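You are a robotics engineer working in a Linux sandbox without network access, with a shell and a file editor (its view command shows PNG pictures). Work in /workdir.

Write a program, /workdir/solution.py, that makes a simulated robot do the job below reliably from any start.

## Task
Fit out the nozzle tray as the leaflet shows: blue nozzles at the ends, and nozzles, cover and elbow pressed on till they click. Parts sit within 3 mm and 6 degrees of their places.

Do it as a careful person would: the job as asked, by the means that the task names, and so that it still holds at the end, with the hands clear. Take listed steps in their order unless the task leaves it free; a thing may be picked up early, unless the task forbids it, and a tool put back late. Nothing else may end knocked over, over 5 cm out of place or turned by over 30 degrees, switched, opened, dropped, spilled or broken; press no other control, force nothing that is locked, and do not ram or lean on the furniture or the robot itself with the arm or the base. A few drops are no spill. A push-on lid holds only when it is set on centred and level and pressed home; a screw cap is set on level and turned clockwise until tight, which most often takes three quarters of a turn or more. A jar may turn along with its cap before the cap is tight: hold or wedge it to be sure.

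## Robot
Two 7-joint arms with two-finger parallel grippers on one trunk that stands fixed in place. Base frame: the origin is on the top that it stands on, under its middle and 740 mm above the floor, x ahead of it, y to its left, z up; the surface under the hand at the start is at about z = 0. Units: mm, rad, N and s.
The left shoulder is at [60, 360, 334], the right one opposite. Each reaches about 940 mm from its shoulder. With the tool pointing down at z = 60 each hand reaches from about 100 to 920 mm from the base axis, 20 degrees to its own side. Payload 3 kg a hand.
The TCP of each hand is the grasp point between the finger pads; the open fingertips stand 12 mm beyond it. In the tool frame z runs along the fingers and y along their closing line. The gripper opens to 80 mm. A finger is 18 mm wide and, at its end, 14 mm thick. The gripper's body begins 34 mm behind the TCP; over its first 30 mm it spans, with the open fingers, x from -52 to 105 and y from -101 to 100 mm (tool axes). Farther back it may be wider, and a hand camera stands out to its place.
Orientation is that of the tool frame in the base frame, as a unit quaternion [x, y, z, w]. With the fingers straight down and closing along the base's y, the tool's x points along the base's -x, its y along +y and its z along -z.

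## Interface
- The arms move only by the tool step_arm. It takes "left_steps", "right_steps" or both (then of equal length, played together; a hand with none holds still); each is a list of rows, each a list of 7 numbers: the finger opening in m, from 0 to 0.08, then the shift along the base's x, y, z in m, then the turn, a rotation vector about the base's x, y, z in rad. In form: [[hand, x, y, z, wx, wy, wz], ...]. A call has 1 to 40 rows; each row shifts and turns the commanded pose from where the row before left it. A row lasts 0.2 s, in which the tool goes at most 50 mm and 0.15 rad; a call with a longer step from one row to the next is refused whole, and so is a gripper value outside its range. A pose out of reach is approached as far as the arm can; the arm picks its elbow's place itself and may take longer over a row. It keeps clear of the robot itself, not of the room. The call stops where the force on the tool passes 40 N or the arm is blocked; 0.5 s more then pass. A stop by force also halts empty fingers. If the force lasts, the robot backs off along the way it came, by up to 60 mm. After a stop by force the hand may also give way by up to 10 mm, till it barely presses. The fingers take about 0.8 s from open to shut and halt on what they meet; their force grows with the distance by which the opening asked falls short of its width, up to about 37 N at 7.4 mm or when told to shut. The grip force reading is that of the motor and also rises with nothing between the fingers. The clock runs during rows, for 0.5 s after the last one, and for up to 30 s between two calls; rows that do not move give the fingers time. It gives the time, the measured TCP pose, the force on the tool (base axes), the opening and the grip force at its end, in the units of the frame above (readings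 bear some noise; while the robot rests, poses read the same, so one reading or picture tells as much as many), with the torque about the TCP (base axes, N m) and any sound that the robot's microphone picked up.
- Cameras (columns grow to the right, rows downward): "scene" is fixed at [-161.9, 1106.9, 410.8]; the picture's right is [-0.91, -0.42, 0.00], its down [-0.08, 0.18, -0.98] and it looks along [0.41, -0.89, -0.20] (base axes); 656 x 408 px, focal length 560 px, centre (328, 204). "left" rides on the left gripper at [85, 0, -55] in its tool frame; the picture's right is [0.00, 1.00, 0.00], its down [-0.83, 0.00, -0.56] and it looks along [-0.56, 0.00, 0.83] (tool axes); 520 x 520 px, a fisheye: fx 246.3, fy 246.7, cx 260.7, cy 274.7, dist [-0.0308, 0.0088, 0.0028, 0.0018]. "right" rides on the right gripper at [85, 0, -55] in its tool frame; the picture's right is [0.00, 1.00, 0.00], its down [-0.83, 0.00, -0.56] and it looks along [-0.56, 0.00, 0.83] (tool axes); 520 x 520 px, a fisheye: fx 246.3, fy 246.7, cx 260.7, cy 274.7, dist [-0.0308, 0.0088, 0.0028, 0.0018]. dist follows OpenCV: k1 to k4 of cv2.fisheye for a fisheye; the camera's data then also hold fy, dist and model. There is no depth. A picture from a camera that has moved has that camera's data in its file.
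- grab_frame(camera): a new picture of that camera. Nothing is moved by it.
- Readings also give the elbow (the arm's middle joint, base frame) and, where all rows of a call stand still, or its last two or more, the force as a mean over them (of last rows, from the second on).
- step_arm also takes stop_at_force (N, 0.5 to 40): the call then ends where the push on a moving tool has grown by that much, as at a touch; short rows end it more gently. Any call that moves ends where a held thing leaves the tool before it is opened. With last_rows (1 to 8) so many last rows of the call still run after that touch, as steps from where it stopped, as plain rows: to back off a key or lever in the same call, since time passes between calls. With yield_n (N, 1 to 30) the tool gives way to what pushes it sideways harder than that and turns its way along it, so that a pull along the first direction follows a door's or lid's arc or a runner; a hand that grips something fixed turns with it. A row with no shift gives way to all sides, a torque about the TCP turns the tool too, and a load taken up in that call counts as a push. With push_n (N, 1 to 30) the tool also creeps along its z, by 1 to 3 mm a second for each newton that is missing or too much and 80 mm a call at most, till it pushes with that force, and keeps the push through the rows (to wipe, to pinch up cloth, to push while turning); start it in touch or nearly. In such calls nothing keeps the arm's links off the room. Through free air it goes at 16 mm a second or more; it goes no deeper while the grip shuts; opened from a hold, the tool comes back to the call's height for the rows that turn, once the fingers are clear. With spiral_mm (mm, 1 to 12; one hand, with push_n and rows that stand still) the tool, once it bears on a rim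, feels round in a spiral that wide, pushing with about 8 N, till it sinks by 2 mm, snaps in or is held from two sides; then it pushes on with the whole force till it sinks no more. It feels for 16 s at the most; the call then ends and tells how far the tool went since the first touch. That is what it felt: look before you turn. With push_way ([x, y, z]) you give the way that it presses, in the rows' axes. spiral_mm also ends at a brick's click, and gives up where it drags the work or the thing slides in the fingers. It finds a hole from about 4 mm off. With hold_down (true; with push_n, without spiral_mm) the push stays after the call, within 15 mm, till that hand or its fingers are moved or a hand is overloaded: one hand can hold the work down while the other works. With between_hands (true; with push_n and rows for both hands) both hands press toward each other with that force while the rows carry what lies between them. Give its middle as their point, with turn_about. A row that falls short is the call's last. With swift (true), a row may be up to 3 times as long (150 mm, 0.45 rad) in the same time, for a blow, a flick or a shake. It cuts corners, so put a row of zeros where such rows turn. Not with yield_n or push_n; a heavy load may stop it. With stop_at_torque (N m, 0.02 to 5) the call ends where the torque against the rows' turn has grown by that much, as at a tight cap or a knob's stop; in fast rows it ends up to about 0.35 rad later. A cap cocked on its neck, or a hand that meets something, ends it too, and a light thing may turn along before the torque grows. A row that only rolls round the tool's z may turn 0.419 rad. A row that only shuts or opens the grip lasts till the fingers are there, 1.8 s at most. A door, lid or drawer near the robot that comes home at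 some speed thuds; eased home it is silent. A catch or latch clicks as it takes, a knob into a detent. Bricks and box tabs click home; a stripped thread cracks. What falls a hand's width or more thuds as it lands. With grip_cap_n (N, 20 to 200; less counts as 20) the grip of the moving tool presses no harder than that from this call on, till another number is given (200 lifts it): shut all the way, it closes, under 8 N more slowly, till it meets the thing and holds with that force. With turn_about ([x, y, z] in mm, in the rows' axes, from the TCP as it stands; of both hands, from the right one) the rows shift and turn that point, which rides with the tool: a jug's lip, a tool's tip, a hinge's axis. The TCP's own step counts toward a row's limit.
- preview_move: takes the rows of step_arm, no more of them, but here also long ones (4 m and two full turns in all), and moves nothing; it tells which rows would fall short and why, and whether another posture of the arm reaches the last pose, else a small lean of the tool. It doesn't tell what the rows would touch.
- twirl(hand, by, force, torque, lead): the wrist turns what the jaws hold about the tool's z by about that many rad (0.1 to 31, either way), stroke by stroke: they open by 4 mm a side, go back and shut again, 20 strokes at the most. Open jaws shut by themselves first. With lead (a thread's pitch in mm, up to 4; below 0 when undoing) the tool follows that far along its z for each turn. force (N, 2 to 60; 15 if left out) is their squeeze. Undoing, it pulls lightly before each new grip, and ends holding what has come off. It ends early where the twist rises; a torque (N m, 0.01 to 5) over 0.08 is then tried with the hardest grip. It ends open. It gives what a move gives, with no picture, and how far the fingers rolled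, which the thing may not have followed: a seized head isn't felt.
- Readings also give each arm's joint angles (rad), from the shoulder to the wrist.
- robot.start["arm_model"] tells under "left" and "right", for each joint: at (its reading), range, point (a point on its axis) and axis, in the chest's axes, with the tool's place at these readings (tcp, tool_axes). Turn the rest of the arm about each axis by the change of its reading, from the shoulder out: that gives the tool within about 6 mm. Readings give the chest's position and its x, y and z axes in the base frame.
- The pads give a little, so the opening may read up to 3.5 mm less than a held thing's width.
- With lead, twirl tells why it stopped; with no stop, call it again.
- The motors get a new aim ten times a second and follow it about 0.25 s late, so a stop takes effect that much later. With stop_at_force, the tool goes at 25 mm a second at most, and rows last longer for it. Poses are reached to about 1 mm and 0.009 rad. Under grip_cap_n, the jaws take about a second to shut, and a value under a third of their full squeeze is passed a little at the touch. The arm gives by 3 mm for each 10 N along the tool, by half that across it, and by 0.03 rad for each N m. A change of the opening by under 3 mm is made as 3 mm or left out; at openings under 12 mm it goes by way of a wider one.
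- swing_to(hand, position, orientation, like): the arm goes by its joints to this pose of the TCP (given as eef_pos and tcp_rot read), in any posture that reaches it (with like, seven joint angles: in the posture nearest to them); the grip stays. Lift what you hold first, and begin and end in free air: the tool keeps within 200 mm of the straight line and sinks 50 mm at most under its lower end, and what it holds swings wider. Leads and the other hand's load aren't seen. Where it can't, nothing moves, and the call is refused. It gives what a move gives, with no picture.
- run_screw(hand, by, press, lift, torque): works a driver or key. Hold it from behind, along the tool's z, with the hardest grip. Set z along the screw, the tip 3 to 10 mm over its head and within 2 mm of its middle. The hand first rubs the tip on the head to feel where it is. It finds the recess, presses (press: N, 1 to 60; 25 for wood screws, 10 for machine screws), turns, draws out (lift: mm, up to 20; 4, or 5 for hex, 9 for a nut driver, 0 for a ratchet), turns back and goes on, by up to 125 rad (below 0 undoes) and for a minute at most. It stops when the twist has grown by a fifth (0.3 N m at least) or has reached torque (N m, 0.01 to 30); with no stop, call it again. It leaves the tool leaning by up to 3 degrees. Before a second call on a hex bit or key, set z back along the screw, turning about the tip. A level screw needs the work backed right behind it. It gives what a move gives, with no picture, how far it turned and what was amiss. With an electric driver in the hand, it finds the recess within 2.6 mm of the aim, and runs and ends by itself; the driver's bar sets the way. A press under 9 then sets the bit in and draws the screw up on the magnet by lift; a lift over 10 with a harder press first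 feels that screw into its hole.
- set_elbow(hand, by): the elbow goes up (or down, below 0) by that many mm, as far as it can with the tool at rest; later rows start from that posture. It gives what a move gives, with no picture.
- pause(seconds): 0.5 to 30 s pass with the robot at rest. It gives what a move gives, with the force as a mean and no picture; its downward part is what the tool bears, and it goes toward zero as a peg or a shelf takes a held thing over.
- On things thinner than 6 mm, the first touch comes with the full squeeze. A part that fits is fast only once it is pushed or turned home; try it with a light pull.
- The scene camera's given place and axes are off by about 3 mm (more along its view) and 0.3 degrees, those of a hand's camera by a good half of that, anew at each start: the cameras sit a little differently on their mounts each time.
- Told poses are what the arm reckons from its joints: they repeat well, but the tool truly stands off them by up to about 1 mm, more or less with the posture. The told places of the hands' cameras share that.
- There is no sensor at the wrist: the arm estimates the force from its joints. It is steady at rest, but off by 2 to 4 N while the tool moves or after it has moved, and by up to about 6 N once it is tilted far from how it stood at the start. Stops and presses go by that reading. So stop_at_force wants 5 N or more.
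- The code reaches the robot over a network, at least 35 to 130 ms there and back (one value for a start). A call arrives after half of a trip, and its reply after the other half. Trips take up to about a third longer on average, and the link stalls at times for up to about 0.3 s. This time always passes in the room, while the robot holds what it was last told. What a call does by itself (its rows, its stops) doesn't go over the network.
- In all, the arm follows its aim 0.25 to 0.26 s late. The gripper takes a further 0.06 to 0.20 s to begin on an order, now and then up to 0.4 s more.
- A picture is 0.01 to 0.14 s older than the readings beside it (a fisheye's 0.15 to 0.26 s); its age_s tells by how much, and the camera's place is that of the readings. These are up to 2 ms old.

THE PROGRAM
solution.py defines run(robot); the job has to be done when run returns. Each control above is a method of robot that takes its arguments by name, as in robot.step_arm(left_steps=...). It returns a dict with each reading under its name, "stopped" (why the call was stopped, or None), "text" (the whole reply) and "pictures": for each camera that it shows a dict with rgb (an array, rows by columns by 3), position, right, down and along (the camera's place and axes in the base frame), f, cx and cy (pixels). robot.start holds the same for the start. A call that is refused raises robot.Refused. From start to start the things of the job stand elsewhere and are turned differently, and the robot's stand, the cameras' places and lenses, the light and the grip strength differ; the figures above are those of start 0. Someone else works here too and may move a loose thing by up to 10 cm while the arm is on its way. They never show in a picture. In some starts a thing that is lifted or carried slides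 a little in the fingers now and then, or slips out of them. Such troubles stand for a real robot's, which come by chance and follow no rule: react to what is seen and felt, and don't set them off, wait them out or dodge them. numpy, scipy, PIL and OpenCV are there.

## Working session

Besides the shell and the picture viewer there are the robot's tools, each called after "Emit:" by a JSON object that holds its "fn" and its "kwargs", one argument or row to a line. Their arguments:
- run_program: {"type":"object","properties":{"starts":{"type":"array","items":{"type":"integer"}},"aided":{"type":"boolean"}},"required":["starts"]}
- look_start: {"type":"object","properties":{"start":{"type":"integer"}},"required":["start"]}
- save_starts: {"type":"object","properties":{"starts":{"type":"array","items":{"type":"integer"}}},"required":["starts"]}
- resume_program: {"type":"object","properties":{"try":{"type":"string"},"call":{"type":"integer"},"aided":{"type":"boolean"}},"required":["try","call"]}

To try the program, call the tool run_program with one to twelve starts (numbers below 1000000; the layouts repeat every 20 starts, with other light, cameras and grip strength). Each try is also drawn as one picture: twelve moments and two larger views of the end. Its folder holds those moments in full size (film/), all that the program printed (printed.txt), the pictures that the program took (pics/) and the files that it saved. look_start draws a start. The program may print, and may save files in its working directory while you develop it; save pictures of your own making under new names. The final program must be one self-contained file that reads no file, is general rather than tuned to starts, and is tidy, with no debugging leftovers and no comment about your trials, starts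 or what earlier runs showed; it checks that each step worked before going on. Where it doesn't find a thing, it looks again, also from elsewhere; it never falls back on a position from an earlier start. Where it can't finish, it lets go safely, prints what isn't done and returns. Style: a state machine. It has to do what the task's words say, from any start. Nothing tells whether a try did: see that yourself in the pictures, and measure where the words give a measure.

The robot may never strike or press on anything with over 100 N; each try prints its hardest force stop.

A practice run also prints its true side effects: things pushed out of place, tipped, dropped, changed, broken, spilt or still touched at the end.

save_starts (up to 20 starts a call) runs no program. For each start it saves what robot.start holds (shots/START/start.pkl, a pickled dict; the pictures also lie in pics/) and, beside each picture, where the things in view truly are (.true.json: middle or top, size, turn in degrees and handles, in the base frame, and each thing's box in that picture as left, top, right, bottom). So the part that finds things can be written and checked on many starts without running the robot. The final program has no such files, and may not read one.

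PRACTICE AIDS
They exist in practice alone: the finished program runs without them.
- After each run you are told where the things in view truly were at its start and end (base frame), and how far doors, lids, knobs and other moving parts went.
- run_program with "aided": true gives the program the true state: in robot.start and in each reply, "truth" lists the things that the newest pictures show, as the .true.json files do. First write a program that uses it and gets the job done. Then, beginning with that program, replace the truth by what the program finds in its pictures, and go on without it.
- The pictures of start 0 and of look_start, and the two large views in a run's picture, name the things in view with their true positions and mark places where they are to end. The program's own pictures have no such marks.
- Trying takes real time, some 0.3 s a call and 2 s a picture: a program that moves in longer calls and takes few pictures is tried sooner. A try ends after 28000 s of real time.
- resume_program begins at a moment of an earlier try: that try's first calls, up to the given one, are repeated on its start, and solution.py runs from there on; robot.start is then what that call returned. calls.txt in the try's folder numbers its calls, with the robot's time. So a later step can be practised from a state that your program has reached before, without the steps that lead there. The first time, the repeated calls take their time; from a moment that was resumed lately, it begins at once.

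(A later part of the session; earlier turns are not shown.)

```bash
cd /workdir; cat src/30_camera.py src/40_fit.py src/45_find.py
```

```text
# ---------------------------------------------------------------- pictures

MOUNT = pose((85, 0, -55), np.array([(0, 1, 0), (-0.82625, 0, -0.5633), (-0.5633, 0, 0.82625)]).T)
LENS_FIELD = 1.04


def in_sight(tool, P):
    """Which points lie within the field of the tool's camera and well in front of its own fingers."""
    eye = MOUNT[:3, 3]
    ray = unit(apply(inverse(tool), P) - eye)
    return (ray @ MOUNT[:3, 2] > np.cos(LENS_FIELD - 0.04)) & (ray[..., 0] * (TIP - eye[2]) > ray[..., 2] * (12 - eye[0]))


class View:
    """One picture of a hand's camera, with the camera's pose corrected by its calibrated mount."""

    def __init__(self, picture, gap):
        axes = np.array([picture[k] for k in ("right", "down", "along")], float).T
        u, _, vt = np.linalg.svd(axes)
        self.tool = pose(picture["position"], u @ vt) @ inverse(MOUNT)
        self.gap = gap
        self.set_mount(MOUNT)
        self.centre = np.array([picture["cx"], picture["cy"]]) - 0.5
        self.focal = np.array([picture["f"], picture["fy"]])
        self.dist = np.array(picture["dist"], float)
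        self.rgb = cv2.GaussianBlur(np.asarray(picture["rgb"], np.float32), (0, 0), 0.6)
        h, w = self.rgb.shape[:2]
        own_body = self.rgb[int(0.89 * h):int(0.95 * h), int(0.35 * w):int(0.65 * w)]
        white = np.median(own_body.reshape(-1, 3), axis=0)
        self.rgb *= white.mean() / white
        self.rgb /= np.percentile(self.rgb[int(0.1 * h):int(0.8 * h), int(0.2 * w):int(0.8 * w)].mean(-1), 90)

    def set_mount(self, mount):
        self.T = self.tool @ mount
        self.eye = self.T[:3, 3]

    def off_axis(self, P):
        return np.arccos(np.clip(unit(P - self.eye) @ self.T[:3, 2], -1, 1))

    def project(self, P):
        c = (P - self.eye) @ self.T[:3, :3]
        r = np.hypot(c[..., 0], c[..., 1]) + 1e-9
        a = np.arctan2(r, c[..., 2])
        k, a2 = self.dist, a * a
        bent = a * (1 + a2 * (k[0] + a2 * (k[1] + a2 * (k[2] + a2 * k[3]))))
        return self.centre + self.focal * c[..., :2] * (bent / r)[..., None]

    def sample(self, uv):
        uv = uv.astype(np.float32)
        return cv2.remap(self.rgb, uv[..., 0], uv[..., 1], cv2.INTER_CUBIC, borderMode=cv2.BORDER_REPLICATE)

# ---------------------------------------------------------------- fitting a shape's edges to pictures

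OPPONENT = np.array([[0.58, 0.58, 0.58], [1.4, -1.4, 0.0], [0.8, 0.8, -1.6]], np.float32)


def own_hand(view):
    """The blockers that a view always has: the hand that carries its camera."""
    return [(Shape(fingers(view.gap) + HAND_BODY[:3]), view.tool)]


def visible_outline(shape, T, view, blockers=()):
    """The shape's edges at pose T as this view shows them: points and tangents in the shape's frame."""
    P, tangent = shape.outline(apply(inverse(T), view.eye))
    world = apply(T, P)
    seen = (view.off_axis(world) < LENS_FIELD - 0.05) & ~hidden(world, view.eye, blockers, 0.3)
    return P[seen], tangent[seen]


def image_normals(view, T, P, tangent):
    uv = view.project(apply(T, P))
    along = unit(view.project(apply(T, P + 0.1 * tangent)) - uv)
    return uv, np.stack([-along[:, 1], along[:, 0]], -1)


def find_edges(view, uv, normal, reach):
    """For each point the nearest strong edge along its normal: its offset in pixels and its contrast."""
    s = np.arange(-reach - 1.5, reach + 1.51, 0.5)
    side = np.stack([normal[:, 1], -normal[:, 0]], -1)
    line = uv[:, None] + s[:, None] * normal[:, None]
    colour = sum(view.sample(line + k * side[:, None]) for k in (-1, 0, 1)) @ OPPONENT.T / 3
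    slope = np.linalg.norm(colour[:, 4:] - colour[:, :-4], axis=-1)
    slope /= np.sqrt(colour[..., 0].mean(1, keepdims=True) + 0.1)
    left, mid, right, s = slope[:, :-2], slope[:, 1:-1], slope[:, 2:], s[3:-3]
    merit = np.sqrt(mid) * ((mid >= left) & (mid > right)) * np.exp(-0.7 * (s / reach) ** 2)
    i, k = np.arange(len(uv)), merit.argmax(1)
    left, mid, right = left[i, k], mid[i, k], right[i, k]
    offset = s[k] + 0.25 * (left - right) / np.minimum(left - 2 * mid + right, -1e-6)
    found = merit[i, k] > 0
    return np.where(found, offset, 0), np.where(found, mid, 0)


class Fit:
    """A fitted pose, with the share of the outline that lies on edges of the pictures."""

    def __init__(self, T, support):
        self.T, self.support = T, support


def fit_edges(shape, T, sights, sigma, frame=None, reaches=(5, 3, 2, 1.5)):
    """Refine pose T on sights, a list of (view, blockers).

    sigma tells how far the pose may stray along and about the axes of frame (mm, degrees; by default
    the base's axes at the shape's origin).
    """
    frame = pose(T[:3, 3]) if frame is None else frame
    rest = inverse(frame) @ T
    sigma = np.r_[sigma[:3], np.radians(sigma[3:])]
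    free = np.flatnonzero(sigma)

    def placed(x):
        full = np.zeros(6)
        full[free] = x * sigma[free]
        return frame @ twist(full) @ rest

    x, support = np.zeros(len(free)), 0.0
    for reach in reaches:
        now, found = placed(x), []
        for view, blockers in sights:
            P, tangent = visible_outline(shape, now, view, blockers)
            if len(P):
                uv, normal = image_normals(view, now, P, tangent)
                offset, contrast = find_edges(view, uv, normal, reach)
                found.append((view, P, uv + offset[:, None] * normal, normal, contrast))
        if not found:
            return Fit(T, 0.0)

        def misses(y):
            at = placed(y)
            return np.concatenate([((v.project(apply(at, P)) - aim) * n).sum(1) for v, P, aim, n, _ in found])

        contrast = np.concatenate([f[4] for f in found])
        trust = np.clip((contrast - 0.03) / 0.15, 0, 1)
        r = misses(x)
        J = np.stack([(misses(x + 0.01 * e) - r) / 0.01 for e in np.eye(len(x))], 1)
        dx = np.zeros(len(x))
        for scale in (1.0, 0.6, 0.4, 0.3):
            w = trust / (1 + ((r + J @ dx) / (scale * reach)) ** 2) ** 2
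            dx = -np.linalg.solve(J.T @ (w[:, None] * J) + np.eye(len(x)), J.T @ (w * r) + x)
        x = x + dx
        support = float(np.mean((np.abs(misses(x)) < 0.8) & (contrast > 0.06)))
    return Fit(placed(x), support)


def search_edges(shape, T, sights, spans, steps, frame=None):
    """The few distinct poses near T whose outlines lie best on edges, from a grid along and about the axes of frame."""
    frame = pose(T[:3, 3]) if frame is None else frame
    ticks = [step * np.arange(-int(span / step), int(span / step) + 1) for span, step in zip(spans, steps)]
    moves = np.stack(np.meshgrid(*ticks), -1).reshape(-1, 6)
    poses = np.tile(np.eye(4), (len(moves), 1, 1))
    poses[:, :3, 3], poses[:, :3, :3] = moves[:, :3], Rotation.from_rotvec(np.radians(moves[:, 3:])).as_matrix()
    poses = frame @ poses @ inverse(frame) @ T
    strengths, outlines = [], []
    for view, blockers in sights:
        P, tangent = visible_outline(shape, T, view, blockers)
        if len(P):
            _, normal = image_normals(view, T, P, tangent)
            uv = view.project(P @ poses[:, :3, :3].transpose(0, 2, 1) + poses[:, None, :3, 3])
            one, other = (view.sample(uv + k * normal) @ OPPONENT.T for k in (1.3, -1.3))
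            step = np.linalg.norm(one - other, axis=-1) / np.sqrt(np.abs(one + other)[..., 0] / 2 + 0.1)
            strengths.append(step / (step + 0.25))
            outlines.append(uv)
    if not strengths:
        return [T]
    merit = np.hstack(strengths).mean(1) - 0.01 * ((moves / np.maximum(spans, 1e-6)) ** 2).sum(1)
    outlines, best, least = np.hstack(outlines), [], 0.75 * merit.max()
    while not best or len(best) < 4 and merit.max() > max(least, 0):
        best.append(merit.argmax())
        merit[np.linalg.norm(outlines - outlines[best[-1]], axis=-1).mean(1) < 3.5] = 0
    return list(poses[best])


def fit_best(shape, starts, sights, sigma, frame=None, reaches=(3, 2, 1.5)):
    """Refine each of the starts; a later one has to fit clearly better than the first."""
    fits = [fit_edges(shape, T, sights, sigma, frame, reaches) for T in starts]
    return max(fits, key=lambda fit: fit.support + 0.1 * (fit is fits[0]))


def calibrate_mount(view):
    """Where the camera truly sits on the hand, from its own open finger pads; None if they are not made out."""
    marks = pad_marks(view.gap)
    P, tangent = marks.outline(np.zeros(3))
    _, normal = image_normals(view, view.tool, P, tangent)
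    lateral = np.arange(-4, 4.1, 0.8)
    offsets = np.stack(np.meshgrid(lateral, lateral, np.arange(-9, 9.1)), -1).reshape(-1, 3) @ MOUNT[:3, :3].T
    uv = view.project(apply(view.tool, P[None] + offsets[:, None]))
    one, other = (np.abs(view.sample(uv + k * normal).mean(-1)) + 0.02 for k in (1.5, -1.5))
    start = view.tool @ pose(offsets[np.abs(np.log(one / other)).sum(1).argmax()])
    fit = fit_edges(marks, start, [(view, ())], (3, 3, 3, 0, 0, 0), reaches=(2, 1.5, 1.5))
    return inverse(fit.T) @ view.tool @ MOUNT if fit.support > 0.6 else None

# ---------------------------------------------------------------- finding things by colour and silhouette

# Mean and spread of each material in log(r / b), log(r b / g g) and log brightness, after white balance.
MATERIALS = {
    "wood": ((0.50, -0.12, -0.28), (0.11, 0.04, 0.30)),
    "rack": ((0.66, -0.10, -0.45), (0.13, 0.05, 0.35)),
    "shade": ((0.80, -0.18, -1.30), (0.25, 0.10, 0.40)),
    "table": ((-0.11, -0.07, -0.27), (0.05, 0.03, 0.20)),
    "liner": ((-0.17, 0.0, -0.38), (0.05, 0.03, 0.22)),
    "cover": ((-0.03, -0.04, -0.02), (0.045, 0.03, 0.14)),
    "white": ((0.06, -0.03, 0.10), (0.09, 0.035, 0.30)),
    "dark": ((-0.03, 0.0, -1.6), (0.20, 0.12, 0.45)),
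    "blue": ((-1.0, -0.04, -0.5), (0.25, 0.12, 0.45)),
    "red": ((1.15, 0.34, -0.5), (0.25, 0.10, 0.40)),
    "brass": ((0.95, -0.55, -0.7), (0.25, 0.18, 0.45)),
}
PLAN_HEIGHT = 20.0


def material_shares(rgb):
    r, g, b = np.moveaxis(np.log(np.maximum(rgb, 0) + 0.02), -1, 0)
    feature = np.stack([r - b, r + b - 2 * g, (r + g + b) / 3], -1)
    odds = {name: (1 + (((feature - np.float32(mean)) / np.float32(spread)) ** 2).sum(-1) / 6) ** -4.5
            / np.float32(np.prod(spread)) for name, (mean, spread) in MATERIALS.items()}
    total = sum(odds.values())
    return {name: value / total for name, value in odds.items()}


def disc(size):
    return cv2.getStructuringElement(cv2.MORPH_ELLIPSE, (int(size) | 1,) * 2)


class Plan:
    """A view thrown on a level plane, a pixel a millimetre, with the share of each material in each pixel."""

    def __init__(self, view):
        self.view = view
        half = int(min(1.6 * (view.eye[2] - PLAN_HEIGHT), 440))
        self.corner = view.eye[:2] - half
        x, y = np.meshgrid(*[np.arange(2 * half, dtype=np.float32)] * 2)
        self.points = np.stack([x + self.corner[0], y + self.corner[1], np.full_like(x, PLAN_HEIGHT)], -1)
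        self.valid = in_sight(view.tool, self.points)
        self.rgb = cv2.GaussianBlur(view.sample(view.project(self.points)), (0, 0), 0.6)
        self.shares = material_shares(self.rgb)

    def pixels(self, P):
        eye = self.view.eye
        scale = (eye[2] - PLAN_HEIGHT) / np.maximum(eye[2] - P[..., 2:], 5)
        return eye[:2] + (P[..., :2] - eye[:2]) * scale - self.corner

    def point(self, pixel, z):
        eye = self.view.eye
        return np.r_[eye[:2] + (pixel + self.corner - eye[:2]) * (eye[2] - z) / (eye[2] - PLAN_HEIGHT), z]

    def silhouette(self, shape, T, origin=(0, 0), size=None, scale=1.0):
        mask = np.zeros(self.valid.shape if size is None else (size, size), np.uint8)
        for corners in shape.corners:
            hull = cv2.convexHull(((self.pixels(apply(T, corners)) - origin) * scale * 16).astype(np.int32))
            cv2.fillConvexPoly(mask, hull, 255, cv2.LINE_AA, 4)
        return mask > 180

    def mean_inside(self, values, shape, T):
        inside = self.silhouette(shape, T)
        return values[inside].sum() / max(1, inside.sum())

    def likeness(self, kind):
        """How much each pixel looks like the kind; for small things, beyond what its wider surroundings do."""
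        like = sum(weight * self.shares[name] for name, weight in kind.paint.items())
        if not kind.plate:
            wide = cv2.morphologyEx(cv2.blur(like, (3, 3)), cv2.MORPH_OPEN, np.ones((2 * kind.width + 3,) * 2))
            like = np.maximum(like - wide, 0) / np.maximum(1 - wide, 0.25)
        return like * self.valid

    def match(self, kind, like, pixel, search, poses):
        """Slide the silhouettes of the poses about the pixel; gives (overlap, pose) for each, the best first."""
        scale, radius = (0.4, 210) if kind.plate else (1.0, 45)
        size, wide = int(2 * radius * scale), int(2 * (radius + search) * scale)
        warp = np.c_[np.eye(2), radius + search - pixel] * scale
        window = cv2.warpAffine(cv2.blur(like, (int(1 / scale) | 1,) * 2), warp, (wide, wide))
        scored = []
        for T in poses:
            inside = self.silhouette(kind.shape, T, pixel - radius, size, scale).astype(np.float32)
            band = cv2.dilate(inside, disc(11)) - cv2.dilate(inside, disc(3))
            overlap = (cv2.matchTemplate(window, inside, cv2.TM_CCORR)
                       / (cv2.matchTemplate(window, band, cv2.TM_CCORR) + inside.sum() + 1))
            _, best, _, at = cv2.minMaxLoc(overlap)
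            moved = self.point(self.pixels(T[:3, 3]) + np.array(at) / scale - search, T[2, 3])
            scored.append((best, pose(moved, T[:3, :3])))
        return sorted(scored, key=lambda item: -item[0])


class Thing:
    """A thing of some kind at a pose, with the view in which it was last found."""

    def __init__(self, kind, T, view=None, score=1.0):
        self.kind, self.T, self.view, self.score = kind, T, view, score

    @property
    def middle(self):
        return apply(self.T, self.kind.points.mean(0))

    @property
    def merit(self):
        return self.score - np.linalg.norm(self.view.eye - self.middle) / 1000

    def shows_from(self, tool, share=0.9):
        return in_sight(tool, apply(self.T, self.kind.points)).mean() > share

    @property
    def upright(self):
        return angle(self.T[:3, 2], EZ) < (50 if self.kind.plate else 35)

    @property
    def upside_down(self):
        return angle(self.T[:3, 2], EZ) > 115


def blobs(like, kind):
    """The largest patches that look like the kind: their middle pixel, how far to search from it, and their mask."""
    solid = cv2.morphologyEx((cv2.blur(like, (3, 3)) > 0.35).astype(np.uint8), cv2.MORPH_OPEN, disc(0.35 * kind.width))
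    _, labels, boxes, centres = cv2.connectedComponentsWithStats(solid)
    for label in 1 + np.argsort(-boxes[1:, 4])[:4 if kind.plate else 14]:
        search = int(np.clip(boxes[label, 2:4].max() / 2, 10, 120 if kind.plate else 25))
        if boxes[label, 4] > kind.least_area:
            yield centres[label], search, labels == label


def find_things(plan, kind, like, poses_at, sights, fallen):
    """The things of a kind in a plan, given how much each pixel looks like it.

    poses_at(pixel, rests) places rests under a pixel; if something has fallen, things may also lean.
    """
    found = []

    def best_fit(pixel, search, rests, sigma, most, doubt):
        things = [Thing(kind, pose(), plan.view, 0.0)]
        for overlap, T in distinct(plan.match(kind, like, pixel, search, poses_at(pixel, rests)), most):
            fit = fit_edges(kind.shape, T, sights, sigma)
            if kind.plate:
                starts = search_edges(kind.shape, fit.T, sights, (20, 0, 0, 0, 0, 0), (1,) * 6, fit.T)
                fit = fit_best(kind.shape, starts, sights, sigma)
            things.append(Thing(kind, fit.T, plan.view, (overlap + fit.support) / 2 - doubt))
        return max(things, key=lambda thing: thing.score)

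    for pixel, search, blob in blobs(like, kind):
        while (like * blob).sum() > kind.least_area:
            sigma, most = ((4, 4, 6, 3, 3, 3), 1) if kind.plate else ((2, 2, 1, 2, 2, 8), 3)
            best = best_fit(pixel, search, kind.rests, sigma, most, 0)
            if fallen and (0.15 if kind.plate else 0.4) < best.score < 0.78:
                sigma = (4, 4, 8, 6, 6, 3) if kind.plate else (2, 2, 1.5, 6, 6, 8)
                leaning = best_fit(pixel, search, kind.leanings(best.T), sigma, 5, 0.06)
                best = max(best, leaning, key=lambda thing: thing.score)
            if best.score < (0.6 if kind.plate else 0.48):
                break
            found.append(best)
            like = like * ~cv2.dilate(plan.silhouette(kind.shape, best.T).astype(np.uint8), disc(5)).astype(bool)
    return sorted(found, key=lambda thing: -thing.score)


def distinct(matches, most):
    """The best matches that are good enough and differ in how they are turned, and the best with each end up."""
    kept = []
    for overlap, T in matches:
        if overlap > max(0.3, matches[0][0] - 0.15):
            first_such = all(round(T[2, 2]) != round(other[2, 2]) for _, other in kept)
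            new = all(np.linalg.norm(rotation_between(T, other)) > 0.3 for _, other in kept)
            if first_such or new and len(kept) < most:
                kept.append((overlap, T))
    return kept


def find_kit(views):
    """The kit's frame: first from the wooden board with the dark tray on it, then from the edges of both."""
    cell, half = 4.0, 120
    x, y = np.meshgrid(cell * np.arange(-half, 175 + half), cell * np.arange(-125 - half, 125 + half))
    P = np.stack([x, y, np.full_like(x, BOARD_TOP)], -1)
    total, seen = np.zeros(x.shape), np.zeros(x.shape)
    for view in views:
        shares = material_shares(view.sample(view.project(P)))
        total += in_sight(view.tool, P) * (shares["wood"] + shares["rack"] - 0.15)
        seen += in_sight(view.tool, P)
    wood, best = np.float32(total / np.maximum(seen, 1)), (-np.inf, None)
    window = P[:2 * half, :2 * half] - P[half, half] * (1, 1, 0)
    for yaw in range(-130, -49, 2):
        Q = apply(turn(EZ, -yaw), window)
        outside = BOARD.distance(Q)
        pattern = 2.0 * ((outside <= 0) & (TRAY.distance(Q) > 0)) - (outside < 30)
        _, score, _, (i, j) = cv2.minMaxLoc(cv2.matchTemplate(wood, np.float32(pattern), cv2.TM_CCORR))
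        best = max(best, (score, pose(P[j + half, i + half] * (1, 1, 0)) @ turn(EZ, yaw)), key=lambda item: item[0])
    sights = [(view, own_hand(view)) for view in views]
    starts = search_edges(KIT, best[1], sights, (9, 9, 0, 0, 0, 2), (1.5, 1.5, 1, 1, 1, 0.4))
    fit = fit_best(KIT, starts, sights, (4, 4, 0, 0, 0, 2), reaches=(5, 3, 2, 1.5))
    return fit.T if fit.support > 0.35 else None


def find_leaflet(views, kit):
    """The leaflet's foot: the line behind the board along which the table gives way to bright paper."""
    x, y = np.meshgrid(np.arange(-520, 521, 4.0), np.arange(BOARD.hi[1] + 4, BOARD.hi[1] + 160))
    P = apply(kit, np.stack([x, y, np.ones_like(x)], -1))
    total, seen = np.zeros(x.shape), np.zeros(x.shape)
    for view in views:
        near, far = (view.sample(view.project(P + k * kit[:3, 1]))[..., 0] for k in (-4, 4))
        total += in_sight(view.tool, P) * np.clip(np.log(np.abs(far) + 0.02) - np.log(np.abs(near) + 0.02), 0, 0.6)
        seen += in_sight(view.tool, P)
    step, best = np.float32(total / np.maximum(seen, 1)), (0.12, None)
    for yaw in np.arange(-12, 12.1, 0.5):
        along = np.arange(-LEAFLET_WIDTH // 8, LEAFLET_WIDTH // 8 + 1)
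        rise = np.round(4 * along * np.tan(np.radians(yaw))).astype(int)
        score = np.mean([np.roll(step, (-j, -i), (0, 1)) for i, j in zip(along, rise)], axis=0)
        at = np.unravel_index(score.argmax(), score.shape)
        best = max(best, (score[at], kit @ shift(x[at], y[at]) @ turn(EZ, yaw)), key=lambda item: item[0])
    return None if best[1] is None else best[1] @ turn(EX, -LEAFLET_LEAN)
```

```bash
cd /workdir; dmesg 2>/dev/null | tail -20; free -m; ls; ls src dev; wc -l src/*
```

```text
               total        used        free      shared  buff/cache   available
Mem:            3984         294        3742          13         142        3690
Swap:              0           0           0
__pycache__
dev
lay.py
pics
runs
shots
solution.py
src
start0
v
dev:
audit.py
base.py
build.sh
cls.py
col.py
collect.py
db.py
dims.py
dims2.py
e0.py
e1.py
inject.py
inject_plates.py
inject_small.py
inner.py
kin.py
lib.py
lint.py
maps.py
mkset.py
only_ce.py
only_survey.py
resume.sh
sheet.py
show.py
snap.py
stat.py
sub.py
t1.py
t10.py
t11.py
t12.py
t13.py
t2.py
t20.py
t21.py
t3.py
t4.py
t5.py
t6.py
t7.py
t74.py
t8.py
t9.py
tcal.py
tcal2.py
tcone.py
telbow.py
tfall.py
tfall1.py
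tfind.py
tflip.py
thand.py
thome.py
tik.py
tik2.py
tkit.py
tlift.py
tlike.py
top.py
tplan.py
tplate.py
tr.sh
trace.py
tseat.py
tsmall1.py
tsmoke.py
ttake.py
ttray.py
views.py
vis.py
wrist.py
z1.py
z2.py
z3.py
zoom.py

src:
10_geometry.py
20_models.py
25_kit.py
30_camera.py
40_fit.py
45_find.py
47_scene.py
50_arm.py
55_plan.py
60_job.py
  271 src/10_geometry.py
   44 src/20_models.py
  111 src/25_kit.py
   51 src/30_camera.py
  140 src/40_fit.py
  213 src/45_find.py
  143 src/47_scene.py
  244 src/50_arm.py
  202 src/55_plan.py
  583 src/60_job.py
 2002 total
```

```bash
cd /workdir; cat src/30_camera.py src/40_fit.py src/45_find.py
```

```text
# ---------------------------------------------------------------- pictures

MOUNT = pose((85, 0, -55), np.array([(0, 1, 0), (-0.82625, 0, -0.5633), (-0.5633, 0, 0.82625)]).T)
LENS_FIELD = 1.04


def in_sight(tool, P):
    """Which points lie within the field of the tool's camera and well in front of its own fingers."""
    eye = MOUNT[:3, 3]
    ray = unit(apply(inverse(tool), P) - eye)
    return (ray @ MOUNT[:3, 2] > np.cos(LENS_FIELD - 0.04)) & (ray[..., 0] * (TIP - eye[2]) > ray[..., 2] * (12 - eye[0]))


class View:
    """One picture of a hand's camera, with the camera's pose corrected by its calibrated mount."""

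    def __init__(self, picture, gap):
        axes = np.array([picture[k] for k in ("right", "down", "along")], float).T
        u, _, vt = np.linalg.svd(axes)
        self.tool = pose(picture["position"], u @ vt) @ inverse(MOUNT)
        self.gap = gap
        self.set_mount(MOUNT)
        self.centre = np.array([picture["cx"], picture["cy"]]) - 0.5
        self.focal = np.array([picture["f"], picture["fy"]])
        self.dist = np.array(picture["dist"], float)
        self.rgb = cv2.GaussianBlur(np.asarray(picture["rgb"], np.float32), (0, 0), 0.6)
        h, w = self.rgb.shape[:2]
        own_body = self.rgb[int(0.89 * h):int(0.95 * h), int(0.35 * w):int(0.65 * w)]
        white = np.median(own_body.reshape(-1, 3), axis=0)
        self.rgb *= white.mean() / white
        self.rgb /= np.percentile(self.rgb[int(0.1 * h):int(0.8 * h), int(0.2 * w):int(0.8 * w)].mean(-1), 90)

    def set_mount(self, mount):
        self.T = self.tool @ mount
        self.eye = self.T[:3, 3]

    def off_axis(self, P):
        return np.arccos(np.clip(unit(P - self.eye) @ self.T[:3, 2], -1, 1))

    def project(self, P):
        c = (P - self.eye) @ self.T[:3, :3]
        r = np.hypot(c[..., 0], c[..., 1]) + 1e-9
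        a = np.arctan2(r, c[..., 2])
        k, a2 = self.dist, a * a
        bent = a * (1 + a2 * (k[0] + a2 * (k[1] + a2 * (k[2] + a2 * k[3]))))
        return self.centre + self.focal * c[..., :2] * (bent / r)[..., None]

    def sample(self, uv):
        uv = uv.astype(np.float32)
        return cv2.remap(self.rgb, uv[..., 0], uv[..., 1], cv2.INTER_CUBIC, borderMode=cv2.BORDER_REPLICATE)

# ---------------------------------------------------------------- fitting a shape's edges to pictures

OPPONENT = np.array([[0.58, 0.58, 0.58], [1.4, -1.4, 0.0], [0.8, 0.8, -1.6]], np.float32)


def own_hand(view):
    """The blockers that a view always has: the hand that carries its camera."""
    return [(Shape(fingers(view.gap) + HAND_BODY[:3]), view.tool)]


def visible_outline(shape, T, view, blockers=()):
    """The shape's edges at pose T as this view shows them: points and tangents in the shape's frame."""
    P, tangent = shape.outline(apply(inverse(T), view.eye))
    world = apply(T, P)
    seen = (view.off_axis(world) < LENS_FIELD - 0.05) & ~hidden(world, view.eye, blockers, 0.3)
    return P[seen], tangent[seen]


def image_normals(view, T, P, tangent):
    uv = view.project(apply(T, P))
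    along = unit(view.project(apply(T, P + 0.1 * tangent)) - uv)
    return uv, np.stack([-along[:, 1], along[:, 0]], -1)


def find_edges(view, uv, normal, reach):
    """For each point the nearest strong edge along its normal: its offset in pixels and its contrast."""
    s = np.arange(-reach - 1.5, reach + 1.51, 0.5)
    side = np.stack([normal[:, 1], -normal[:, 0]], -1)
    line = uv[:, None] + s[:, None] * normal[:, None]
    colour = sum(view.sample(line + k * side[:, None]) for k in (-1, 0, 1)) @ OPPONENT.T / 3
    slope = np.linalg.norm(colour[:, 4:] - colour[:, :-4], axis=-1)
    slope /= np.sqrt(colour[..., 0].mean(1, keepdims=True) + 0.1)
    left, mid, right, s = slope[:, :-2], slope[:, 1:-1], slope[:, 2:], s[3:-3]
    merit = np.sqrt(mid) * ((mid >= left) & (mid > right)) * np.exp(-0.7 * (s / reach) ** 2)
    i, k = np.arange(len(uv)), merit.argmax(1)
    left, mid, right = left[i, k], mid[i, k], right[i, k]
    offset = s[k] + 0.25 * (left - right) / np.minimum(left - 2 * mid + right, -1e-6)
    found = merit[i, k] > 0
    return np.where(found, offset, 0), np.where(found, mid, 0)


class Fit:
    """A fitted pose, with the share of the outline that lies on edges of the pictures."""

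    def __init__(self, T, support):
        self.T, self.support = T, support


def fit_edges(shape, T, sights, sigma, frame=None, reaches=(5, 3, 2, 1.5)):
    """Refine pose T on sights, a list of (view, blockers).

    sigma tells how far the pose may stray along and about the axes of frame (mm, degrees; by default
    the base's axes at the shape's origin).
    """
    frame = pose(T[:3, 3]) if frame is None else frame
    rest = inverse(frame) @ T
    sigma = np.r_[sigma[:3], np.radians(sigma[3:])]
    free = np.flatnonzero(sigma)

    def placed(x):
        full = np.zeros(6)
        full[free] = x * sigma[free]
        return frame @ twist(full) @ rest

    x, support = np.zeros(len(free)), 0.0
    for reach in reaches:
        now, found = placed(x), []
        for view, blockers in sights:
            P, tangent = visible_outline(shape, now, view, blockers)
            if len(P):
                uv, normal = image_normals(view, now, P, tangent)
                offset, contrast = find_edges(view, uv, normal, reach)
                found.append((view, P, uv + offset[:, None] * normal, normal, contrast))
        if not found:
            return Fit(T, 0.0)

        def misses(y):
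            at = placed(y)
            return np.concatenate([((v.project(apply(at, P)) - aim) * n).sum(1) for v, P, aim, n, _ in found])

        contrast = np.concatenate([f[4] for f in found])
        trust = np.clip((contrast - 0.03) / 0.15, 0, 1)
        r = misses(x)
        J = np.stack([(misses(x + 0.01 * e) - r) / 0.01 for e in np.eye(len(x))], 1)
        dx = np.zeros(len(x))
        for scale in (1.0, 0.6, 0.4, 0.3):
            w = trust / (1 + ((r + J @ dx) / (scale * reach)) ** 2) ** 2
            dx = -np.linalg.solve(J.T @ (w[:, None] * J) + np.eye(len(x)), J.T @ (w * r) + x)
        x = x + dx
        support = float(np.mean((np.abs(misses(x)) < 0.8) & (contrast > 0.06)))
    return Fit(placed(x), support)


def search_edges(shape, T, sights, spans, steps, frame=None):
    """The few distinct poses near T whose outlines lie best on edges, from a grid along and about the axes of frame."""
    frame = pose(T[:3, 3]) if frame is None else frame
    ticks = [step * np.arange(-int(span / step), int(span / step) + 1) for span, step in zip(spans, steps)]
    moves = np.stack(np.meshgrid(*ticks), -1).reshape(-1, 6)
    poses = np.tile(np.eye(4), (len(moves), 1, 1))
    poses[:, :3, 3], poses[:, :3, :3] = moves[:, :3], Rotation.from_rotvec(np.radians(moves[:, 3:])).as_matrix()
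    poses = frame @ poses @ inverse(frame) @ T
    strengths, outlines = [], []
    for view, blockers in sights:
        P, tangent = visible_outline(shape, T, view, blockers)
        if len(P):
            _, normal = image_normals(view, T, P, tangent)
            uv = view.project(P @ poses[:, :3, :3].transpose(0, 2, 1) + poses[:, None, :3, 3])
            one, other = (view.sample(uv + k * normal) @ OPPONENT.T for k in (1.3, -1.3))
            step = np.linalg.norm(one - other, axis=-1) / np.sqrt(np.abs(one + other)[..., 0] / 2 + 0.1)
            strengths.append(step / (step + 0.25))
            outlines.append(uv)
    if not strengths:
        return [T]
    merit = np.hstack(strengths).mean(1) - 0.01 * ((moves / np.maximum(spans, 1e-6)) ** 2).sum(1)
    outlines, best, least = np.hstack(outlines), [], 0.75 * merit.max()
    while not best or len(best) < 4 and merit.max() > max(least, 0):
        best.append(merit.argmax())
        merit[np.linalg.norm(outlines - outlines[best[-1]], axis=-1).mean(1) < 3.5] = 0
    return list(poses[best])


def fit_best(shape, starts, sights, sigma, frame=None, reaches=(3, 2, 1.5)):
    """Refine each of the starts; a later one has to fit clearly better than the first."""
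    fits = [fit_edges(shape, T, sights, sigma, frame, reaches) for T in starts]
    return max(fits, key=lambda fit: fit.support + 0.1 * (fit is fits[0]))


def calibrate_mount(view):
    """Where the camera truly sits on the hand, from its own open finger pads; None if they are not made out."""
    marks = pad_marks(view.gap)
    P, tangent = marks.outline(np.zeros(3))
    _, normal = image_normals(view, view.tool, P, tangent)
    lateral = np.arange(-4, 4.1, 0.8)
    offsets = np.stack(np.meshgrid(lateral, lateral, np.arange(-9, 9.1)), -1).reshape(-1, 3) @ MOUNT[:3, :3].T
    uv = view.project(apply(view.tool, P[None] + offsets[:, None]))
    one, other = (np.abs(view.sample(uv + k * normal).mean(-1)) + 0.02 for k in (1.5, -1.5))
    start = view.tool @ pose(offsets[np.abs(np.log(one / other)).sum(1).argmax()])
    fit = fit_edges(marks, start, [(view, ())], (3, 3, 3, 0, 0, 0), reaches=(2, 1.5, 1.5))
    return inverse(fit.T) @ view.tool @ MOUNT if fit.support > 0.6 else None

# ---------------------------------------------------------------- finding things by colour and silhouette

# Mean and spread of each material in log(r / b), log(r b / g g) and log brightness, after white balance.
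MATERIALS = {
    "wood": ((0.50, -0.12, -0.28), (0.11, 0.04, 0.30)),
    "rack": ((0.66, -0.10, -0.45), (0.13, 0.05, 0.35)),
    "shade": ((0.80, -0.18, -1.30), (0.25, 0.10, 0.40)),
    "table": ((-0.11, -0.07, -0.27), (0.05, 0.03, 0.20)),
    "liner": ((-0.17, 0.0, -0.38), (0.05, 0.03, 0.22)),
    "cover": ((-0.03, -0.04, -0.02), (0.045, 0.03, 0.14)),
    "white": ((0.06, -0.03, 0.10), (0.09, 0.035, 0.30)),
    "dark": ((-0.03, 0.0, -1.6), (0.20, 0.12, 0.45)),
    "blue": ((-1.0, -0.04, -0.5), (0.25, 0.12, 0.45)),
    "red": ((1.15, 0.34, -0.5), (0.25, 0.10, 0.40)),
    "brass": ((0.95, -0.55, -0.7), (0.25, 0.18, 0.45)),
}
PLAN_HEIGHT = 20.0


def material_shares(rgb):
    r, g, b = np.moveaxis(np.log(np.maximum(rgb, 0) + 0.02), -1, 0)
    feature = np.stack([r - b, r + b - 2 * g, (r + g + b) / 3], -1)
    odds = {name: (1 + (((feature - np.float32(mean)) / np.float32(spread)) ** 2).sum(-1) / 6) ** -4.5
            / np.float32(np.prod(spread)) for name, (mean, spread) in MATERIALS.items()}
    total = sum(odds.values())
    return {name: value / total for name, value in odds.items()}


def disc(size):
    return cv2.getStructuringElement(cv2.MORPH_ELLIPSE, (int(size) | 1,) * 2)


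class Plan:
    """A view thrown on a level plane, a pixel a millimetre, with the share of each material in each pixel."""

    def __init__(self, view):
        self.view = view
        half = int(min(1.6 * (view.eye[2] - PLAN_HEIGHT), 440))
        self.corner = view.eye[:2] - half
        x, y = np.meshgrid(*[np.arange(2 * half, dtype=np.float32)] * 2)
        self.points = np.stack([x + self.corner[0], y + self.corner[1], np.full_like(x, PLAN_HEIGHT)], -1)
        self.valid = in_sight(view.tool, self.points)
        self.rgb = cv2.GaussianBlur(view.sample(view.project(self.points)), (0, 0), 0.6)
        self.shares = material_shares(self.rgb)

    def pixels(self, P):
        eye = self.view.eye
        scale = (eye[2] - PLAN_HEIGHT) / np.maximum(eye[2] - P[..., 2:], 5)
        return eye[:2] + (P[..., :2] - eye[:2]) * scale - self.corner

    def point(self, pixel, z):
        eye = self.view.eye
        return np.r_[eye[:2] + (pixel + self.corner - eye[:2]) * (eye[2] - z) / (eye[2] - PLAN_HEIGHT), z]

    def silhouette(self, shape, T, origin=(0, 0), size=None, scale=1.0):
        mask = np.zeros(self.valid.shape if size is None else (size, size), np.uint8)
        for corners in shape.corners:
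            hull = cv2.convexHull(((self.pixels(apply(T, corners)) - origin) * scale * 16).astype(np.int32))
            cv2.fillConvexPoly(mask, hull, 255, cv2.LINE_AA, 4)
        return mask > 180

    def mean_inside(self, values, shape, T):
        inside = self.silhouette(shape, T)
        return values[inside].sum() / max(1, inside.sum())

    def likeness(self, kind):
        """How much each pixel looks like the kind; for small things, beyond what its wider surroundings do."""
        like = sum(weight * self.shares[name] for name, weight in kind.paint.items())
        if not kind.plate:
            wide = cv2.morphologyEx(cv2.blur(like, (3, 3)), cv2.MORPH_OPEN, np.ones((2 * kind.width + 3,) * 2))
            like = np.maximum(like - wide, 0) / np.maximum(1 - wide, 0.25)
        return like * self.valid

    def match(self, kind, like, pixel, search, poses):
        """Slide the silhouettes of the poses about the pixel; gives (overlap, pose) for each, the best first."""
        scale, radius = (0.4, 210) if kind.plate else (1.0, 45)
        size, wide = int(2 * radius * scale), int(2 * (radius + search) * scale)
        warp = np.c_[np.eye(2), radius + search - pixel] * scale
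        window = cv2.warpAffine(cv2.blur(like, (int(1 / scale) | 1,) * 2), warp, (wide, wide))
        scored = []
        for T in poses:
            inside = self.silhouette(kind.shape, T, pixel - radius, size, scale).astype(np.float32)
            band = cv2.dilate(inside, disc(11)) - cv2.dilate(inside, disc(3))
            overlap = (cv2.matchTemplate(window, inside, cv2.TM_CCORR)
                       / (cv2.matchTemplate(window, band, cv2.TM_CCORR) + inside.sum() + 1))
            _, best, _, at = cv2.minMaxLoc(overlap)
            moved = self.point(self.pixels(T[:3, 3]) + np.array(at) / scale - search, T[2, 3])
            scored.append((best, pose(moved, T[:3, :3])))
        return sorted(scored, key=lambda item: -item[0])


class Thing:
    """A thing of some kind at a pose, with the view in which it was last found."""

    def __init__(self, kind, T, view=None, score=1.0):
        self.kind, self.T, self.view, self.score = kind, T, view, score

    @property
    def middle(self):
        return apply(self.T, self.kind.points.mean(0))

    @property
    def merit(self):
        return self.score - np.linalg.norm(self.view.eye - self.middle) / 1000

    def shows_from(self, tool, share=0.9):
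        return in_sight(tool, apply(self.T, self.kind.points)).mean() > share

    @property
    def upright(self):
        return angle(self.T[:3, 2], EZ) < (50 if self.kind.plate else 35)

    @property
    def upside_down(self):
        return angle(self.T[:3, 2], EZ) > 115


def blobs(like, kind):
    """The largest patches that look like the kind: their middle pixel, how far to search from it, and their mask."""
    solid = cv2.morphologyEx((cv2.blur(like, (3, 3)) > 0.35).astype(np.uint8), cv2.MORPH_OPEN, disc(0.35 * kind.width))
    _, labels, boxes, centres = cv2.connectedComponentsWithStats(solid)
    for label in 1 + np.argsort(-boxes[1:, 4])[:4 if kind.plate else 14]:
        search = int(np.clip(boxes[label, 2:4].max() / 2, 10, 120 if kind.plate else 25))
        if boxes[label, 4] > kind.least_area:
            yield centres[label], search, labels == label


def find_things(plan, kind, like, poses_at, sights, fallen):
    """The things of a kind in a plan, given how much each pixel looks like it.

    poses_at(pixel, rests) places rests under a pixel; if something has fallen, things may also lean.
    """
    found = []

    def best_fit(pixel, search, rests, sigma, most, doubt):
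        things = [Thing(kind, pose(), plan.view, 0.0)]
        for overlap, T in distinct(plan.match(kind, like, pixel, search, poses_at(pixel, rests)), most):
            fit = fit_edges(kind.shape, T, sights, sigma)
            if kind.plate:
                starts = search_edges(kind.shape, fit.T, sights, (20, 0, 0, 0, 0, 0), (1,) * 6, fit.T)
                fit = fit_best(kind.shape, starts, sights, sigma)
            things.append(Thing(kind, fit.T, plan.view, (overlap + fit.support) / 2 - doubt))
        return max(things, key=lambda thing: thing.score)

    for pixel, search, blob in blobs(like, kind):
        while (like * blob).sum() > kind.least_area:
            sigma, most = ((4, 4, 6, 3, 3, 3), 1) if kind.plate else ((2, 2, 1, 2, 2, 8), 3)
            best = best_fit(pixel, search, kind.rests, sigma, most, 0)
            if fallen and (0.15 if kind.plate else 0.4) < best.score < 0.78:
                sigma = (4, 4, 8, 6, 6, 3) if kind.plate else (2, 2, 1.5, 6, 6, 8)
                leaning = best_fit(pixel, search, kind.leanings(best.T), sigma, 5, 0.06)
                best = max(best, leaning, key=lambda thing: thing.score)
            if best.score < (0.6 if kind.plate else 0.48):
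                break
            found.append(best)
            like = like * ~cv2.dilate(plan.silhouette(kind.shape, best.T).astype(np.uint8), disc(5)).astype(bool)
    return sorted(found, key=lambda thing: -thing.score)


def distinct(matches, most):
    """The best matches that are good enough and differ in how they are turned, and the best with each end up."""
    kept = []
    for overlap, T in matches:
        if overlap > max(0.3, matches[0][0] - 0.15):
            first_such = all(round(T[2, 2]) != round(other[2, 2]) for _, other in kept)
            new = all(np.linalg.norm(rotation_between(T, other)) > 0.3 for _, other in kept)
            if first_such or new and len(kept) < most:
                kept.append((overlap, T))
    return kept


def find_kit(views):
    """The kit's frame: first from the wooden board with the dark tray on it, then from the edges of both."""
    cell, half = 4.0, 120
    x, y = np.meshgrid(cell * np.arange(-half, 175 + half), cell * np.arange(-125 - half, 125 + half))
    P = np.stack([x, y, np.full_like(x, BOARD_TOP)], -1)
    total, seen = np.zeros(x.shape), np.zeros(x.shape)
    for view in views:
        shares = material_shares(view.sample(view.project(P)))
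        total += in_sight(view.tool, P) * (shares["wood"] + shares["rack"] - 0.15)
        seen += in_sight(view.tool, P)
    wood, best = np.float32(total / np.maximum(seen, 1)), (-np.inf, None)
    window = P[:2 * half, :2 * half] - P[half, half] * (1, 1, 0)
    for yaw in range(-130, -49, 2):
        Q = apply(turn(EZ, -yaw), window)
        outside = BOARD.distance(Q)
        pattern = 2.0 * ((outside <= 0) & (TRAY.distance(Q) > 0)) - (outside < 30)
        _, score, _, (i, j) = cv2.minMaxLoc(cv2.matchTemplate(wood, np.float32(pattern), cv2.TM_CCORR))
        best = max(best, (score, pose(P[j + half, i + half] * (1, 1, 0)) @ turn(EZ, yaw)), key=lambda item: item[0])
    sights = [(view, own_hand(view)) for view in views]
    starts = search_edges(KIT, best[1], sights, (9, 9, 0, 0, 0, 2), (1.5, 1.5, 1, 1, 1, 0.4))
    fit = fit_best(KIT, starts, sights, (4, 4, 0, 0, 0, 2), reaches=(5, 3, 2, 1.5))
    return fit.T if fit.support > 0.35 else None


def find_leaflet(views, kit):
    """The leaflet's foot: the line behind the board along which the table gives way to bright paper."""
    x, y = np.meshgrid(np.arange(-520, 521, 4.0), np.arange(BOARD.hi[1] + 4, BOARD.hi[1] + 160))
    P = apply(kit, np.stack([x, y, np.ones_like(x)], -1))
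    total, seen = np.zeros(x.shape), np.zeros(x.shape)
    for view in views:
        near, far = (view.sample(view.project(P + k * kit[:3, 1]))[..., 0] for k in (-4, 4))
        total += in_sight(view.tool, P) * np.clip(np.log(np.abs(far) + 0.02) - np.log(np.abs(near) + 0.02), 0, 0.6)
        seen += in_sight(view.tool, P)
    step, best = np.float32(total / np.maximum(seen, 1)), (0.12, None)
    for yaw in np.arange(-12, 12.1, 0.5):
        along = np.arange(-LEAFLET_WIDTH // 8, LEAFLET_WIDTH // 8 + 1)
        rise = np.round(4 * along * np.tan(np.radians(yaw))).astype(int)
        score = np.mean([np.roll(step, (-j, -i), (0, 1)) for i, j in zip(along, rise)], axis=0)
        at = np.unravel_index(score.argmax(), score.shape)
        best = max(best, (score[at], kit @ shift(x[at], y[at]) @ turn(EZ, yaw)), key=lambda item: item[0])
    return None if best[1] is None else best[1] @ turn(EX, -LEAFLET_LEAN)
```

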